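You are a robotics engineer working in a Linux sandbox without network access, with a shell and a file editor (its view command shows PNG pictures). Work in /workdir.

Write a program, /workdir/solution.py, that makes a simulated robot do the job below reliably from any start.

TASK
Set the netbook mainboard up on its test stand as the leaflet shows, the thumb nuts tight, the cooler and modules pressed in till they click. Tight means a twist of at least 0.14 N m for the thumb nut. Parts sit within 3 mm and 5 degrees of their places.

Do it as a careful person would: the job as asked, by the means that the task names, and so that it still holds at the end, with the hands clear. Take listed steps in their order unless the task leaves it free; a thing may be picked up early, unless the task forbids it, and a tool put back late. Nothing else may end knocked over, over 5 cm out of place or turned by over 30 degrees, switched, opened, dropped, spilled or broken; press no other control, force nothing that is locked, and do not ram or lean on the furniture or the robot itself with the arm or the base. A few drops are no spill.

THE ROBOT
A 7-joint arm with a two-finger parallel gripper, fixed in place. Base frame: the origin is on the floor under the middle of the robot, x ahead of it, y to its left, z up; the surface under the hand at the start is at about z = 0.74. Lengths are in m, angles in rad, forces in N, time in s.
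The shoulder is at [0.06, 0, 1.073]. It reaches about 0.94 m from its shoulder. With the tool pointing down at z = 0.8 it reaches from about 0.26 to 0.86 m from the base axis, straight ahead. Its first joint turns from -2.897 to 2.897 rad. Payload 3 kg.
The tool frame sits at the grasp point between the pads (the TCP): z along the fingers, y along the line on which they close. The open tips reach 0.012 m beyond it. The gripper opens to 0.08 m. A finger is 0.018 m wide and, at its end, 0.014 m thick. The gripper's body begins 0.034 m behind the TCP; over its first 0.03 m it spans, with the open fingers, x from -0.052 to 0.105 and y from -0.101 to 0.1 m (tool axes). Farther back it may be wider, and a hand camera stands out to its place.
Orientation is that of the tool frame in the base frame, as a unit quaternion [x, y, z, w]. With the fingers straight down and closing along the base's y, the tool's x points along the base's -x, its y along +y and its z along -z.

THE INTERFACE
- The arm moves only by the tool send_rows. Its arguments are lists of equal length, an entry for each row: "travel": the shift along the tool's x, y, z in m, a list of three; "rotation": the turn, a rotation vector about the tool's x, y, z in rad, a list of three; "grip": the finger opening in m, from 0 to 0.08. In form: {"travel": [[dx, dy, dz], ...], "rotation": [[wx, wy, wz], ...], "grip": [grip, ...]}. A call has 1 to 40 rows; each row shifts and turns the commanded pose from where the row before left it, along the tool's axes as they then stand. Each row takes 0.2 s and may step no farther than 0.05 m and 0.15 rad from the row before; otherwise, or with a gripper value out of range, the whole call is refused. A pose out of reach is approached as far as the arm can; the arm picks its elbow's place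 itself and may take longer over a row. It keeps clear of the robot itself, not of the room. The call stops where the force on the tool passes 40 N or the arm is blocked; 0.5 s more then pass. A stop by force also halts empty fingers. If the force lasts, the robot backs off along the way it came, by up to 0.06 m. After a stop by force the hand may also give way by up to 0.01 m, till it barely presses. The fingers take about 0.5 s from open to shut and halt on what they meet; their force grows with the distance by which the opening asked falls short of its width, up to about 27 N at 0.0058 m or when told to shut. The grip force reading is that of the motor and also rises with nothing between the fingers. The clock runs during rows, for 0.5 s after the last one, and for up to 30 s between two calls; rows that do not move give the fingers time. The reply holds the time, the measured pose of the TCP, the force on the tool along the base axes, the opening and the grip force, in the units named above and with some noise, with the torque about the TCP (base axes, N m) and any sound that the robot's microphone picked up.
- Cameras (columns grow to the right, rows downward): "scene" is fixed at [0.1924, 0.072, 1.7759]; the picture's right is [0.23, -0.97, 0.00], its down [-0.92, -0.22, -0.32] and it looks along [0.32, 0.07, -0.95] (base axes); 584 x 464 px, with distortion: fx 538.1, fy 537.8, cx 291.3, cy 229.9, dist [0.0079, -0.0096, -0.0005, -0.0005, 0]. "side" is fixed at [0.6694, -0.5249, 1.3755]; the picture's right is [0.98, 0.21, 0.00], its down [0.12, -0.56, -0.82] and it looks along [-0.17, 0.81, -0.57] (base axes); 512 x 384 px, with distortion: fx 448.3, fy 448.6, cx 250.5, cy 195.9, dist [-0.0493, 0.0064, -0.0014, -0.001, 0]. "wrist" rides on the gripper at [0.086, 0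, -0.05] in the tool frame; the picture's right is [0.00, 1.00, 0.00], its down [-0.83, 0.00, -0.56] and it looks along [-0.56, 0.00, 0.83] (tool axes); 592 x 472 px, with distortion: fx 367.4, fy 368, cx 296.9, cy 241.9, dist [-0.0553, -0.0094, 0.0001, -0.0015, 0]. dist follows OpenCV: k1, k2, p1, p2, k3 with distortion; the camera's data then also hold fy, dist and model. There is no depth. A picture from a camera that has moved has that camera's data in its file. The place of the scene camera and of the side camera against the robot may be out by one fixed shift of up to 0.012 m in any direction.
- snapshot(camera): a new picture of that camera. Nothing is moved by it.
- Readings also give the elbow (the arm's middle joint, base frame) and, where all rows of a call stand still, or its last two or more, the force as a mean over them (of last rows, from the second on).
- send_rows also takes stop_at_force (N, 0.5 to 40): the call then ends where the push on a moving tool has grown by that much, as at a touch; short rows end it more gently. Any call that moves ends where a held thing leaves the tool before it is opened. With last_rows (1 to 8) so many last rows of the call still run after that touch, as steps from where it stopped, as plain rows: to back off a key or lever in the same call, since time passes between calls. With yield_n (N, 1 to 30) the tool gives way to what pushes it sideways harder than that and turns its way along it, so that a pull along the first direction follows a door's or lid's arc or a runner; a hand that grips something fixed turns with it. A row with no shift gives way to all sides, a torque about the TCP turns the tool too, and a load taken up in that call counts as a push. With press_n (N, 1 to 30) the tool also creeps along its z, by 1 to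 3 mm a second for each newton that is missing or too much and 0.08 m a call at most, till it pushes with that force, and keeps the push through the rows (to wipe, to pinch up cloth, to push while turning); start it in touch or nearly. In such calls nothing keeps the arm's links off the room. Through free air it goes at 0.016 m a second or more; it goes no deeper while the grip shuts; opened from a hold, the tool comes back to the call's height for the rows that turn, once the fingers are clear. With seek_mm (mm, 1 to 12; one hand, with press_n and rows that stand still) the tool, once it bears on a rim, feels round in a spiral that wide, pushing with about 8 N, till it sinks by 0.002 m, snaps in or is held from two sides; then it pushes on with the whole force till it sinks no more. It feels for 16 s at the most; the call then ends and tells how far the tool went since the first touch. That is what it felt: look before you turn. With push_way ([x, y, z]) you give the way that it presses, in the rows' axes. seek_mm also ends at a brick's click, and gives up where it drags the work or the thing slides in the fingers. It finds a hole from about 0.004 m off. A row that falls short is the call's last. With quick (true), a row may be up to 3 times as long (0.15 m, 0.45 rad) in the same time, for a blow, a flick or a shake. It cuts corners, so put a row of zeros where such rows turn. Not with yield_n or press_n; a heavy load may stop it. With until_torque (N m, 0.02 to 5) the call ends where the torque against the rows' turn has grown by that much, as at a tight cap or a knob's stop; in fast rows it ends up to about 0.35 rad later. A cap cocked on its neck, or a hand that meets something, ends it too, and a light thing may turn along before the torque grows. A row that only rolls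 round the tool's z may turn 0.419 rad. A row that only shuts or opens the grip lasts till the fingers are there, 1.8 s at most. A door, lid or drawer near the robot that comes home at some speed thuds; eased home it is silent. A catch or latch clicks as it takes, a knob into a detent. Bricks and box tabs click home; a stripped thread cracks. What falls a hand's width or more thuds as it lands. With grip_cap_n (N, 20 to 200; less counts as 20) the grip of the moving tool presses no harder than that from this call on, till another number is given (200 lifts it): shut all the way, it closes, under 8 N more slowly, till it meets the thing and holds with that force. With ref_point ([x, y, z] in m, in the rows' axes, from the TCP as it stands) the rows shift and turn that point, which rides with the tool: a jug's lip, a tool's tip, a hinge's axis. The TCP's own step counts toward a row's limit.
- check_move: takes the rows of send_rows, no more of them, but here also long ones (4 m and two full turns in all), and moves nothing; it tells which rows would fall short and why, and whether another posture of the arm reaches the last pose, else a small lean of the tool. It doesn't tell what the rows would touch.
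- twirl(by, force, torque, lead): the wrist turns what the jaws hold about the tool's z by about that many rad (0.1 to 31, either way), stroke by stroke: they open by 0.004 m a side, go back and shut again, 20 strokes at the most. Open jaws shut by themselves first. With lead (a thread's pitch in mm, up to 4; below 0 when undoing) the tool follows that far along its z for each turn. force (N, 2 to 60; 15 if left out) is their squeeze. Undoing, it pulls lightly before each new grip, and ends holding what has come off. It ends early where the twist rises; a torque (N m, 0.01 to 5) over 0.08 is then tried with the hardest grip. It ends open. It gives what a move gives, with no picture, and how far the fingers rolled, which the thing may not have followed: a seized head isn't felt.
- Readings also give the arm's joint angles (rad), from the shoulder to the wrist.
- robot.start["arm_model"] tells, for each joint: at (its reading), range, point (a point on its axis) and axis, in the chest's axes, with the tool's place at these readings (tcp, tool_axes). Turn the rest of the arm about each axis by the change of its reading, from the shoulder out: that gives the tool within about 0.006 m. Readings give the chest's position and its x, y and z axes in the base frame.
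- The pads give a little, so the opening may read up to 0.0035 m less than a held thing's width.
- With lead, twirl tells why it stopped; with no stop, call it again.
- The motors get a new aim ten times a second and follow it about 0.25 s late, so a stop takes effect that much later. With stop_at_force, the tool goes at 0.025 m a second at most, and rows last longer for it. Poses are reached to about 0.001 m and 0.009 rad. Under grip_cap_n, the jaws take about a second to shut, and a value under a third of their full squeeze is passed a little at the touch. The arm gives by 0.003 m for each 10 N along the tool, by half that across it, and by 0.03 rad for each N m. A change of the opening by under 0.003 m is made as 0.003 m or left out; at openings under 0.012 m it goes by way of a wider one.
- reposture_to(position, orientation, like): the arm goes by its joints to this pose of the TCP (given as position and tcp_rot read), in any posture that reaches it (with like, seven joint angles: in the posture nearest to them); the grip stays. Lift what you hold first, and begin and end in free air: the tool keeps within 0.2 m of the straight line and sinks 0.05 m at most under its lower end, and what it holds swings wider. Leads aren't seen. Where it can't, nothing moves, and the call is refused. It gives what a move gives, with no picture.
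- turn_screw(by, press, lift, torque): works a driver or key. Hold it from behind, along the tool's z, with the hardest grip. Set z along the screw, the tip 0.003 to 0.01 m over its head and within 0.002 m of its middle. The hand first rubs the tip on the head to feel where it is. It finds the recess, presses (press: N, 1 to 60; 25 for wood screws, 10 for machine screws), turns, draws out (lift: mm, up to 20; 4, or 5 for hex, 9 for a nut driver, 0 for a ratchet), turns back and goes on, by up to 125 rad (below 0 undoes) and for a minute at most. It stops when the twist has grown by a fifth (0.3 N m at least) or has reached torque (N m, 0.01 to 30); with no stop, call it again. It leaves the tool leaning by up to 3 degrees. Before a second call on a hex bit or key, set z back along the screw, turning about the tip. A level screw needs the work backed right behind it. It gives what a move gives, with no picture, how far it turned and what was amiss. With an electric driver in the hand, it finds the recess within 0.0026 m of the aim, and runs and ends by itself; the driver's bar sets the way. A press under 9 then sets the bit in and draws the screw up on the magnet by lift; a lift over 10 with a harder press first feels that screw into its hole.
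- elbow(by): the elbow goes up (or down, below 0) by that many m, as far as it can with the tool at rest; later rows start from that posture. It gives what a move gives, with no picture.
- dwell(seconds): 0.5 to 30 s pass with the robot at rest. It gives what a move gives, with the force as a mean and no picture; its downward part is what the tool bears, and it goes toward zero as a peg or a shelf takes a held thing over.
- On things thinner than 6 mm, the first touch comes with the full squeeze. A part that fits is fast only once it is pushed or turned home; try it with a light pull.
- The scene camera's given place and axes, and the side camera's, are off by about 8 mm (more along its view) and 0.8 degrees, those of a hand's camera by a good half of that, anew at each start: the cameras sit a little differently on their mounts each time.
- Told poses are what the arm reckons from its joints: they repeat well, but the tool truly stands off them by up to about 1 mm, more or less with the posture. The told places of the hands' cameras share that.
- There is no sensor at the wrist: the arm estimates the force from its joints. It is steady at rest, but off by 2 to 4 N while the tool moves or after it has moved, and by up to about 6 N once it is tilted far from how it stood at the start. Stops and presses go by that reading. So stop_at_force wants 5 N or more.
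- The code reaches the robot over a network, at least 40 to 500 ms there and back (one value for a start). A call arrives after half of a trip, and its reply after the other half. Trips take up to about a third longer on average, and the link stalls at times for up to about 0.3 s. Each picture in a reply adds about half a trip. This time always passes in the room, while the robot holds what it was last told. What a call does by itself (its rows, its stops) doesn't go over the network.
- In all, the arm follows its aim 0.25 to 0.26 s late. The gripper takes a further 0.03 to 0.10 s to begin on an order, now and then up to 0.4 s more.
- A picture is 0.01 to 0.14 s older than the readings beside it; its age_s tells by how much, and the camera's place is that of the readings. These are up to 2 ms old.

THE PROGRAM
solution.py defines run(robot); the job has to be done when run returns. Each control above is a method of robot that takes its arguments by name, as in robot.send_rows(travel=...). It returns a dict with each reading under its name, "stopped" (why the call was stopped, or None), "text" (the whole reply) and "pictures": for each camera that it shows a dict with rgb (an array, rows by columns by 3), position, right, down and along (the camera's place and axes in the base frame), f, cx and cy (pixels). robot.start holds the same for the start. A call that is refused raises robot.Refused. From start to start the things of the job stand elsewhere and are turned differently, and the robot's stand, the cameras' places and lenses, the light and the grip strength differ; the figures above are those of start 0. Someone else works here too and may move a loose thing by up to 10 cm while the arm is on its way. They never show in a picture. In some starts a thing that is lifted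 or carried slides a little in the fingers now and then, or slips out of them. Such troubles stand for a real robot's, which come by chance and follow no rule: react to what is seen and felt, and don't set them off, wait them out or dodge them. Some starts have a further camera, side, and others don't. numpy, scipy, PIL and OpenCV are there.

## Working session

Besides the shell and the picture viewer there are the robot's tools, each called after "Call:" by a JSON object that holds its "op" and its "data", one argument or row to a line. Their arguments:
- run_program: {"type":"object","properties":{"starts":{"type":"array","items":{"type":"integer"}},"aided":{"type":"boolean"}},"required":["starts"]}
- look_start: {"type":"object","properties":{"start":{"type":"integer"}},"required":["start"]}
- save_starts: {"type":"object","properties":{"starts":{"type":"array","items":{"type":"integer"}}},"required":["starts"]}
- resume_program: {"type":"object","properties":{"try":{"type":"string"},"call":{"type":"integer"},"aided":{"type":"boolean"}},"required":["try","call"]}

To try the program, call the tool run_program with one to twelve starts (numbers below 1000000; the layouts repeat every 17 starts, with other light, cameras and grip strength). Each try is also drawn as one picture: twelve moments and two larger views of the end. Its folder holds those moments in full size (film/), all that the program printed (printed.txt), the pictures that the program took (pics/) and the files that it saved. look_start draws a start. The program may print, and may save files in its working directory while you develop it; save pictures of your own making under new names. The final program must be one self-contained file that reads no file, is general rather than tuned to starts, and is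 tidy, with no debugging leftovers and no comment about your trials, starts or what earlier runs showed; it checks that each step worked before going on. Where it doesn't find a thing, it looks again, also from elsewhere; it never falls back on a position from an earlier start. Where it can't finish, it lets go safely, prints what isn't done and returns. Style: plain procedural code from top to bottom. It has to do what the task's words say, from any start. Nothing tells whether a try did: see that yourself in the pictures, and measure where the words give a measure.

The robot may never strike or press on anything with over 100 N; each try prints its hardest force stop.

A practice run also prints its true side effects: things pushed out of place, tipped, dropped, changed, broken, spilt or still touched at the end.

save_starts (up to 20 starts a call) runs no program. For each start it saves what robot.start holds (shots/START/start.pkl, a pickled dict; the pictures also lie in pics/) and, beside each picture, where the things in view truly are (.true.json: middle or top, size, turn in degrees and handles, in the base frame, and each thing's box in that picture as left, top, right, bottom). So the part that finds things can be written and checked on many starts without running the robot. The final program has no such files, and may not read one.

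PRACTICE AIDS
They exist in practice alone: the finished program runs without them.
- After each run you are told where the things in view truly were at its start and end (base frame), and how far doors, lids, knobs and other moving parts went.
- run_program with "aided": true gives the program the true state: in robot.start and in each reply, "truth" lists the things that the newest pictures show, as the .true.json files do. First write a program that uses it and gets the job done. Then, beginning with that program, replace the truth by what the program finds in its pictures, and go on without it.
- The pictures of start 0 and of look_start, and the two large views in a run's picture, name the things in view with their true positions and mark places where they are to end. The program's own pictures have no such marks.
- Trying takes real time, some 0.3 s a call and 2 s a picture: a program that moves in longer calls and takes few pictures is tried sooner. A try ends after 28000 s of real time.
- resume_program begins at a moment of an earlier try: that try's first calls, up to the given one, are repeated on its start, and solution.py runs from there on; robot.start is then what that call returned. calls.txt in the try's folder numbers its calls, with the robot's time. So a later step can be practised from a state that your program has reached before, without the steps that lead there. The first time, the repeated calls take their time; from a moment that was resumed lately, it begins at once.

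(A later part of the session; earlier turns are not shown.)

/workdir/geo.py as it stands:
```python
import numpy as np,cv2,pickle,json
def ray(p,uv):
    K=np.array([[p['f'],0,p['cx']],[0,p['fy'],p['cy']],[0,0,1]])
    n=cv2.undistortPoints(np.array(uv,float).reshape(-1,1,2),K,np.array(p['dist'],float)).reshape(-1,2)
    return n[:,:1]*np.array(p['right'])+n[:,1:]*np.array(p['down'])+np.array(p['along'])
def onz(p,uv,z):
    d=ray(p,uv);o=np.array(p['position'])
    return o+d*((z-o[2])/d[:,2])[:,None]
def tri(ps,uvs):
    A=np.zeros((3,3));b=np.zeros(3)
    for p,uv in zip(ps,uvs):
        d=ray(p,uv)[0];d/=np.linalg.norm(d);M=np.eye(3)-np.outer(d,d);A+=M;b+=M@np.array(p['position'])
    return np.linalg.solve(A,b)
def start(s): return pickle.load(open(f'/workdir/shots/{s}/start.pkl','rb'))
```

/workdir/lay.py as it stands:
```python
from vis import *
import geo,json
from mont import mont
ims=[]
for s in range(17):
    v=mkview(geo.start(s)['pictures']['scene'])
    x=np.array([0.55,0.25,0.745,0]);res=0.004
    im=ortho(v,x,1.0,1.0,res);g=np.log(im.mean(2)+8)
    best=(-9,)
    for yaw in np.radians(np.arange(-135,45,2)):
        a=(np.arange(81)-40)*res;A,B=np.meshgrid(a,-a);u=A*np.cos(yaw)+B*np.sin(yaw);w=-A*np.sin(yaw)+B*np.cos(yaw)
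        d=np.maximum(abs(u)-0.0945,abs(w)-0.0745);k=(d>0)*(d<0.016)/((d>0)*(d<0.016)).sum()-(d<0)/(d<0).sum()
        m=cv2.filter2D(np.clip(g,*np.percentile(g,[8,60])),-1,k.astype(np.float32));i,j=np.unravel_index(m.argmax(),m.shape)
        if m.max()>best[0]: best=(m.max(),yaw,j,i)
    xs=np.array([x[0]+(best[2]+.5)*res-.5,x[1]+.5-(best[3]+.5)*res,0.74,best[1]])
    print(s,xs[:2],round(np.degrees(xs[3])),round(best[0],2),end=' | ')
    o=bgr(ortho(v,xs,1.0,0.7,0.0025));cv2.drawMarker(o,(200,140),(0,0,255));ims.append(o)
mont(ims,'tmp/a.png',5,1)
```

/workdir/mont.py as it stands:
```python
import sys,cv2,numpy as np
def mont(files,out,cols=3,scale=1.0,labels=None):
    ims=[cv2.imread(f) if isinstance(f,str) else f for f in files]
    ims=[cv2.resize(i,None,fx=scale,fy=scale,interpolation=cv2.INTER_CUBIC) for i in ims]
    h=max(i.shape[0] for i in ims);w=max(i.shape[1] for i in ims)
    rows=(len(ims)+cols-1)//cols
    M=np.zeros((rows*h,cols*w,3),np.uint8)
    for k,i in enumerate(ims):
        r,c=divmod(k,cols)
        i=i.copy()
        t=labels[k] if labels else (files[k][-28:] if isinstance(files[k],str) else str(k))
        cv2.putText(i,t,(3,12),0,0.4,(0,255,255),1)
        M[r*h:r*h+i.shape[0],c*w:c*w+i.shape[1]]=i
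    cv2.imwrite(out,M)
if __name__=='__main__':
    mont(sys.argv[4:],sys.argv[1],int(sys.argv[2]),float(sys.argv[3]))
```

View /workdir/tmp/a.png

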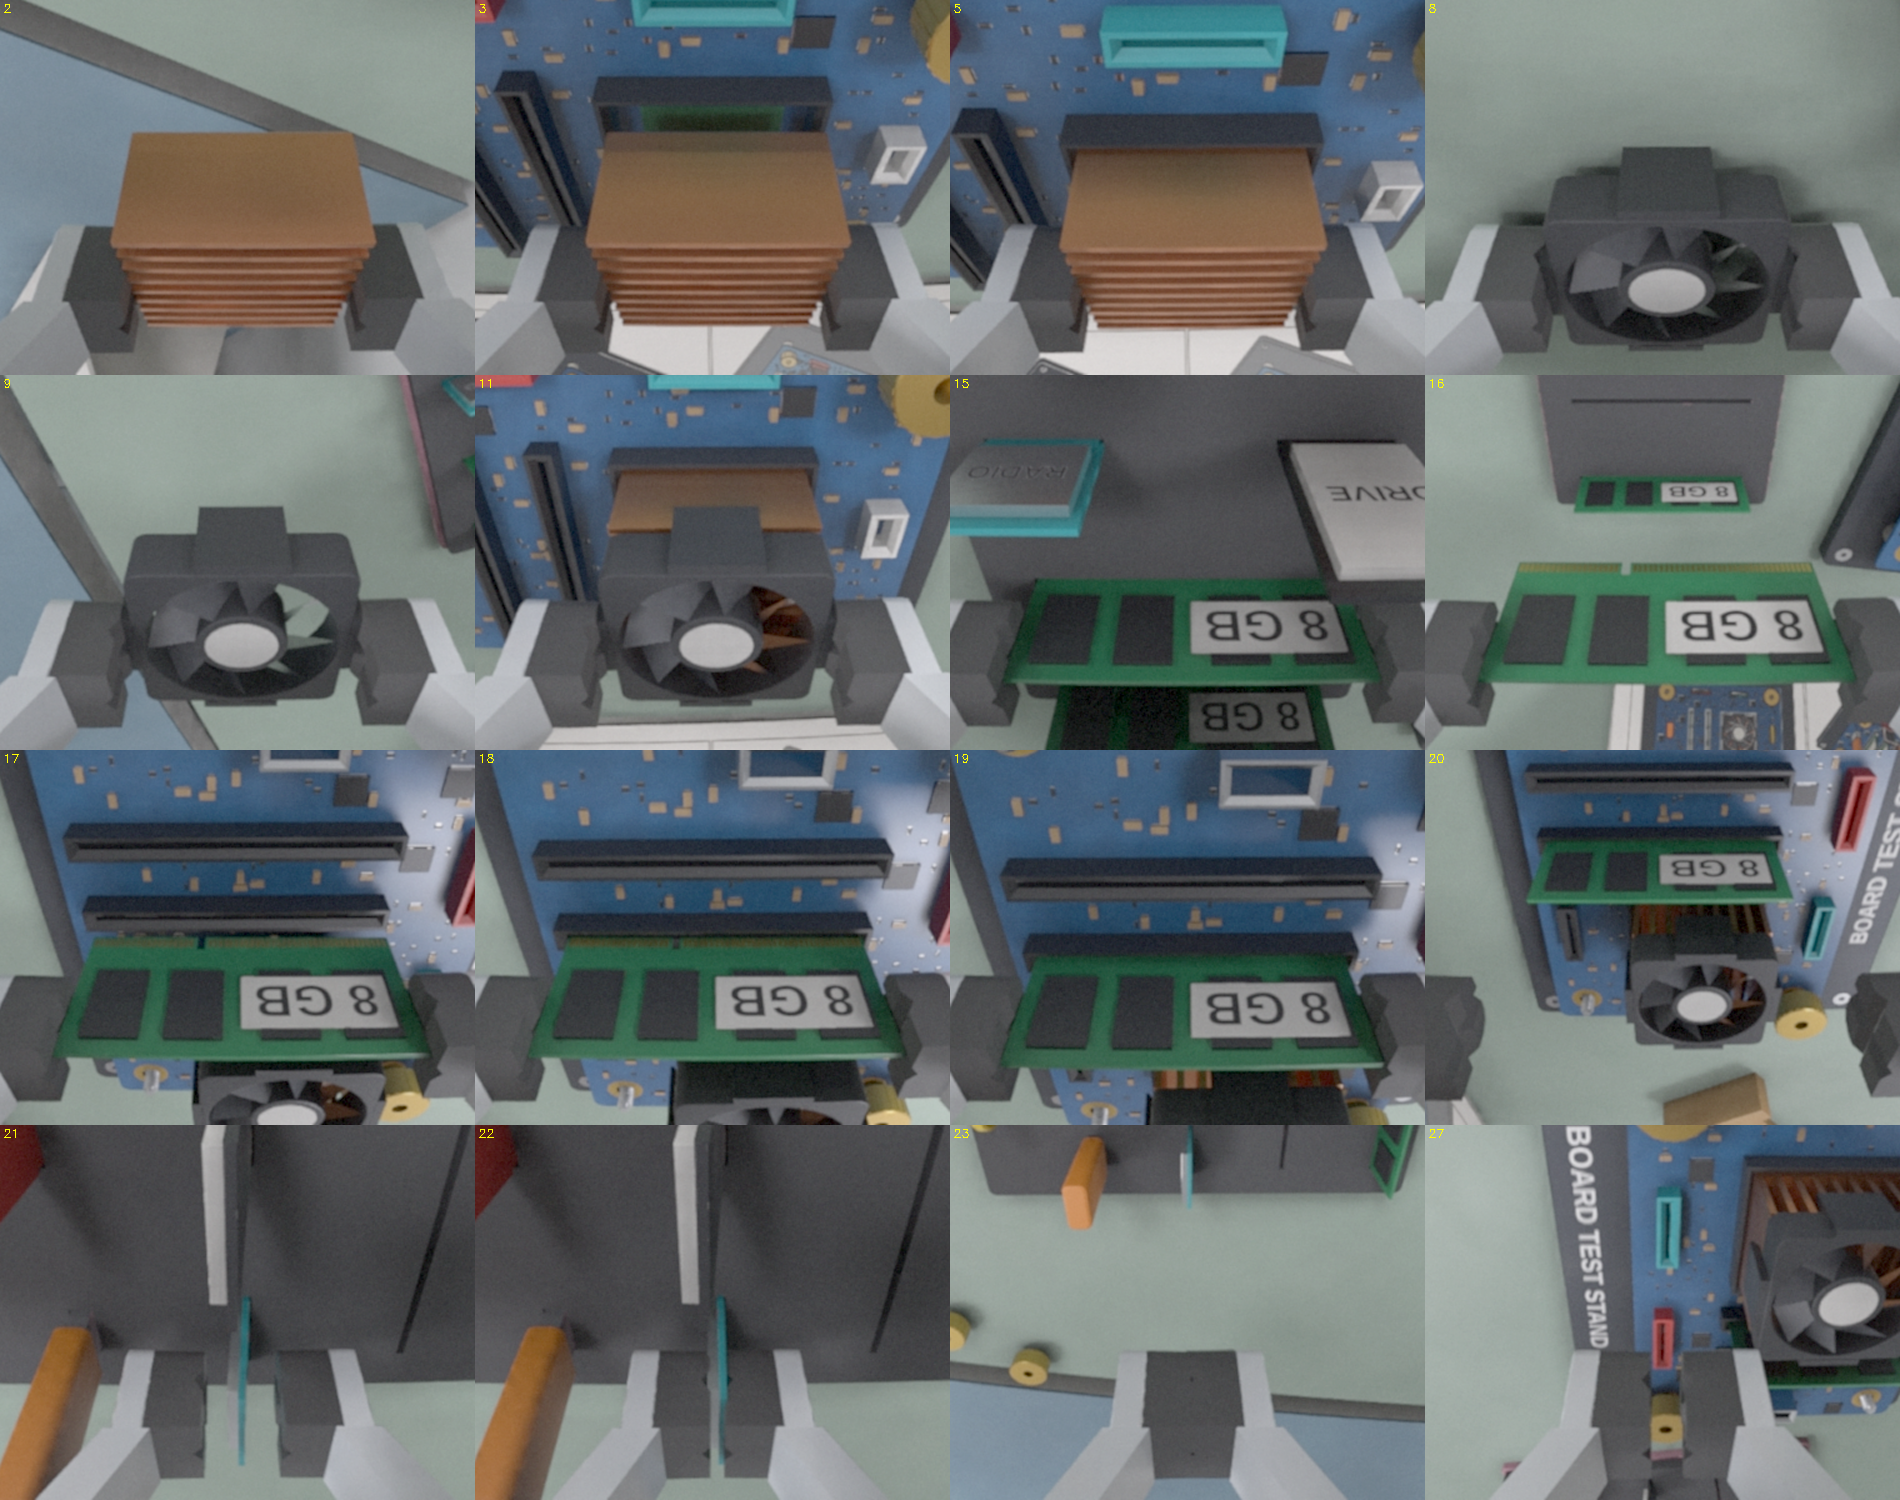

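```bash
cd /workdir; sed -i 's/g=np.log(im.mean(2)+8)/g=np.log(np.where(im.mean(2)>1,im.mean(2),60)+8)/' lay.py; python3 lay.py && cp tmp/a.png tmp/lay.png
```

```text
0 [0.476 0.308] -45 0.58 | 1 [0.528 0.272] -45 0.49 | 2 [0.596 0.336] -45 0.45 | 3 [0.52 0.34] -45 0.52 | 4 [0.456 0.328] -45 0.48 | 5 [0.54  0.292] -45 0.67 | 6 [0.548 0.376] -45 0.56 | 7 [0.64  0.372] -45 0.44 | 8 [0.496 0.396] -45 0.47 | 9 [0.6   0.352] -45 0.5 | 10 [0.524 0.404] -45 0.49 | 11 [0.544 0.452] -45 0.59 | 12 [0.656 0.336] -45 0.61 | 13 [0.552 0.38 ] -45 0.4 | 14 [0.476 0.288] -45 0.48 | 15 [ 0.504 -0.024] -89 0.59 | 16 [0.492 0.344] -47 0.44 | 
```

```bash
cd /workdir && ls && cat base.py && cat vis.py
```

```text
ba1.pkl
ba1.py
base.py
geo.py
lay.py
m1.py
m2.py
m3.py
m4.py
mont.py
pics
runs
shots
solution.py
start0
tmp
vis.py
import numpy as np, cv2, pickle
from scipy.spatial.transform import Rotation as Rot
np.set_printoptions(precision=1,suppress=True,linewidth=200)
class S: pass
def note(r):
    S.r=r; S.p=np.array(r['position'],float); S.R=Rot.from_quat(r['tcp_rot']).as_matrix(); return r
def down(yaw,tilt=0.0):
    return (Rot.from_euler('z',yaw)*Rot.from_euler('y',np.pi-tilt)).as_matrix()
def go(p,R=None,grip=None,step=0.04,rstep=0.14,**kw):
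    R=S.R if R is None else R
    if grip is not None: S.g=grip
    d=np.array(p)-S.p; w=Rot.from_matrix(S.R.T@R).as_rotvec()
    n=int(max(1,np.ceil(np.linalg.norm(d)/step),np.ceil(np.linalg.norm(w)/rstep)))
    tr=[list((S.R@Rot.from_rotvec(w*k/n).as_matrix()).T@d/n) for k in range(n)]
    return note(S.robot.send_rows(travel=tr,rotation=[list(w/n)]*n,grip=[S.g]*n,**kw))
def to(p,yaw,tilt=0,grip=None,fine=1):
    cur=np.arctan2(-S.R[0,1],S.R[1,1]); q=S.r['joint angles']; cur+=2*np.pi*round((q[0]+q[2]-q[6]-cur)/2/np.pi)
    n=int(np.ceil(abs(yaw-cur)/2.0)) or 1;p0=S.p.copy()
    for k in range(1,n+1): go(p0+(np.array(p)-p0)*k/n,down(cur+(yaw-cur)*k/n,tilt),grip)
    for k in range(fine): go(p,down(yaw,tilt))
def still(n=3,grip=None,**kw):
    if grip is not None: S.g=grip
    return note(S.robot.send_rows(travel=[[0,0,0]]*n,rotation=[[0,0,0]]*n,grip=[S.g]*n,**kw))
def dz(d,step=0.04,**kw): return go(S.p+[0,0,d],step=step,**kw)
def show(tag,ref=(0,0,0)):
    r=S.r;extra=[l for l in r['text'].split('\n') if not l.startswith(('t:','position','tcp_rot','ft_','finger_','joint','elbow','chest','truth','stops so far','mean force'))]
    print(tag,'t%.0f'%r['t'],(S.p-ref)*1e3,'F',r['ft_force'],'M',r['ft_torque'],'gap %.1f'%(r['finger_gap']*1e3),r['finger_force'],*[e[:60] for e in extra])
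def snap(c='wrist'):
    r=S.robot.snapshot(camera=c); S.sr=r
    S.pics.append((r['pictures'][c],S.p.copy(),S.R.copy()))
    return r['pictures'][c]
def init(robot):
    S.robot=robot; note(robot.start); S.g=robot.start['finger_gap']; S.g=min(0.08,S.g); S.pics=[]
def dump(): pickle.dump(S.pics,open('pics.pkl','wb'))
def place(x,P): return Rot.from_euler('z',x[3]).apply(np.array(P)*1e-3)+x[:3]
XS=np.array([0.4881,0.3043,0.748,-0.7855]);XB=np.array([0.2965,0.4359,0.764,-0.1845]);XR=np.array([0.60004,0.14168,0.74,np.radians(-35.7)])
XM=np.r_[place(XS,(0,5,14)),XS[3]]
def Rz(a): return Rot.from_euler('z',a).as_matrix()
def heading(R):
    y=np.arctan2(-R[0,1],R[1,1]); return y,np.arcsin(-R[2,0])
def pick(c,yaw,tilt,opening,tag):
    R=down(yaw,tilt); to(S.p*[1,1,0]+[0,0,max(S.p[2],0.88)],heading(S.R)[0] if 0 else yaw,0,fine=0); to(c*[1,1,0]+[0,0,0.87],yaw,tilt,grip=opening,fine=0)
    go(c+[0,0,0.04],R); go(c+[0,0,0.025],R); go(c,R,step=0.002,stop_at_force=8); show(tag+' at',c); snap(); still(1,0.0); show('shut',c); snap(); off=S.R.T@(c-S.p); dz(0.02,0.002); show('up',c); dz(0.07); snap(); return off
def put(t,yaw,tilt,off,h,opening,force=32,extra=0.012):
    R=down(yaw,tilt); t=t-R@off; to(t+[0,0,0.09],yaw,tilt,fine=0); go(t+[0,0,h+0.012],R); go(t+[0,0,h+0.003],R); snap(); show('over',t)
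    go(t-[0,0,0.002],R,step=0.001,stop_at_force=7); show('touch',t); snap()
    for k in range(int(extra/0.001)):
        note(S.robot.send_rows(travel=[list(R.T@[0,0,-0.001])],rotation=[[0,0,0]],grip=[0.0])); show(' p',t)
        if S.r['ft_force'][2]>force or 'click' in S.r['text']: break
    print(S.r.keys())
    snap(); still(3,opening); show('open',t); dz(0.05,0.01); snap()
import numpy as np,cv2,pickle
from scipy.spatial.transform import Rotation as Rot
from scipy.optimize import least_squares
np.set_printoptions(precision=4,suppress=True,linewidth=200)
def mkview(p):
    C=np.c_[p['right'],p['down'],p['along']].astype(float);u,_,vt=np.linalg.svd(C)
    return dict(img=p['rgb'].astype(np.float32),o=np.array(p['position'],float),C=u@vt,f=np.array([p['f'],p['fy']]),c=np.array([p['cx'],p['cy']]),k=np.array(p['dist'],float))
def corr(v,h):
    w=dict(v); w['o']=v['o']+v['C']@h[:3]; w['C']=v['C']@Rot.from_rotvec(h[3:6]).as_matrix()
    if len(h)>6: w['f']=v['f']*(1+h[6])
    if len(h)>7: w['k']=v['k']+np.array([h[7],0,0,0,0])
    if len(h)>8: w['c']=v['c']+h[8:10]*1000
    return w
def proj(v,P):
    q=(np.asarray(P,float)-v['o'])@v['C'];z=np.maximum(q[...,2],1e-3)
    x=q[...,0]/z;y=q[...,1]/z;r=np.minimum(x*x+y*y,2.0);k1,k2,p1,p2,k3=v['k']
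    g=1+r*(k1+r*(k2+r*k3))
    return np.stack([x*g+2*p1*x*y+p2*(r+2*x*x),y*g+p1*(r+2*y*y)+2*p2*x*y],-1)*v['f']+v['c']
def rays(v,uv):
    K=np.array([[v['f'][0],0,v['c'][0]],[0,v['f'][1],v['c'][1]],[0,0,1]])
    n=cv2.undistortPoints(np.array(uv,float).reshape(-1,1,2),K,v['k']).reshape(-1,2)
    return np.c_[n,np.ones(len(n))]@v['C'].T
def onz(v,uv,z):
    d=rays(v,uv);return v['o']+d*((z-v['o'][2])/d[:,2])[:,None]
def place(x,P):
    "x: xyz,yaw[,rx,ry]"
    R=Rot.from_euler('z',x[3]).as_matrix()
    if len(x)>4: R=R@Rot.from_rotvec([x[4],x[5],0]).as_matrix()
    return np.asarray(P)@R.T+x[:3]
def ortho(v,x,w,h,res,z=0):
    a=(np.arange(int(w/res))+.5)*res-w/2;b=h/2-(np.arange(int(h/res))+.5)*res
    A,B=np.meshgrid(a,b);uv=proj(v,place(x,np.stack([A,B,A*0+z],-1))).astype(np.float32)
    return cv2.remap(v['img'],uv[...,0],uv[...,1],cv2.INTER_CUBIC)
def bgr(i,gam=0.7): return (255*(np.clip(i[:,:,::-1],0,255)/255.)**gam).astype(np.uint8)
def grid(im,w,h,res,step=0.01):
    for a in np.arange(-int(w/2/step),int(w/2/step)+1)*step:
        u=int(round((a+w/2)/res-.5));cv2.line(im,(u,0),(u,8),(0,255,255),1);cv2.putText(im,'%d'%round(a*1000),(u-8,20),0,0.35,(0,255,255),1)
    for b in np.arange(-int(h/2/step),int(h/2/step)+1)*step:
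        u=int(round((h/2-b)/res-.5));cv2.line(im,(0,u),(8,u),(0,255,255),1);cv2.putText(im,'%d'%round(b*1000),(10,u+4),0,0.35,(0,255,255),1)
    return im
def circle(c,r,col,n=24):
    a=np.arange(n)*2*np.pi/n;d=np.c_[np.cos(a),np.sin(a),a*0]
    return np.c_[np.array(c)+r*d,np.c_[-d[:,1],d[:,0],a*0],np.tile(col,(n,1))]
def line(a,b,col,step=0.003,m=0.0):
    a=np.array(a,float);b=np.array(b,float);L=np.linalg.norm(b-a);t=(b-a)/L;n=max(2,int((L-2*m)/step))
    s=m+(np.arange(n)+.5)/n*(L-2*m)
    return np.c_[a+s[:,None]*t,np.tile(t,(n,1)),np.tile(col,(n,1))]
def rect(c,w,h,col,step=0.003,m=0.0):
    q=np.array(c)+np.array([[-w,-h,0],[w,-h,0],[w,h,0],[-w,h,0]])/2
    return np.vstack([line(q[i],q[(i+1)%4],col,step,m) for i in range(4)])
def measure(v,P,T,col,reach):
    uv=proj(v,P);t=proj(v,P+T*1e-4)-uv;t/=np.linalg.norm(t,axis=1)[:,None]+1e-12
    n=np.c_[-t[:,1],t[:,0]]  # outward for ccw outlines seen from above
    s=np.arange(-reach-1.5,reach+1.6,0.5)
    g=0
    for a in (-1,0,1):
        q=(uv[:,None]+a*t[:,None]+s[None,:,None]*n[:,None]).astype(np.float32)
        g=g+cv2.remap(v['img'],q[...,0],q[...,1],cv2.INTER_CUBIC)/3
    d=((g[:,:-4]+g[:,1:-3]-g[:,3:-1]-g[:,4:])*col[:,None]).sum(2)/2; s=s[2:-2]
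    k=np.argmax(d[:,1:-1],1)+1;i=np.arange(len(k))
    a,b,c=d[i,k-1],d[i,k],d[i,k+1]
    off=s[k]+0.25*(a-c)/np.minimum(a-2*b+c,-1e-6)
    H,W=v['img'].shape[:2]
    ok=(b>=a)&(b>=c)&(b>4)&(uv[:,0]>reach+3)&(uv[:,0]<W-reach-4)&(uv[:,1]>reach+3)&(uv[:,1]<H-reach-4)
    return uv+off[:,None]*n,n,np.where(ok,b,0)
def load(run):
    return [mkview(p[0]) for p in pickle.load(open(f'/workdir/runs/{run}/pics.pkl','rb'))]
```

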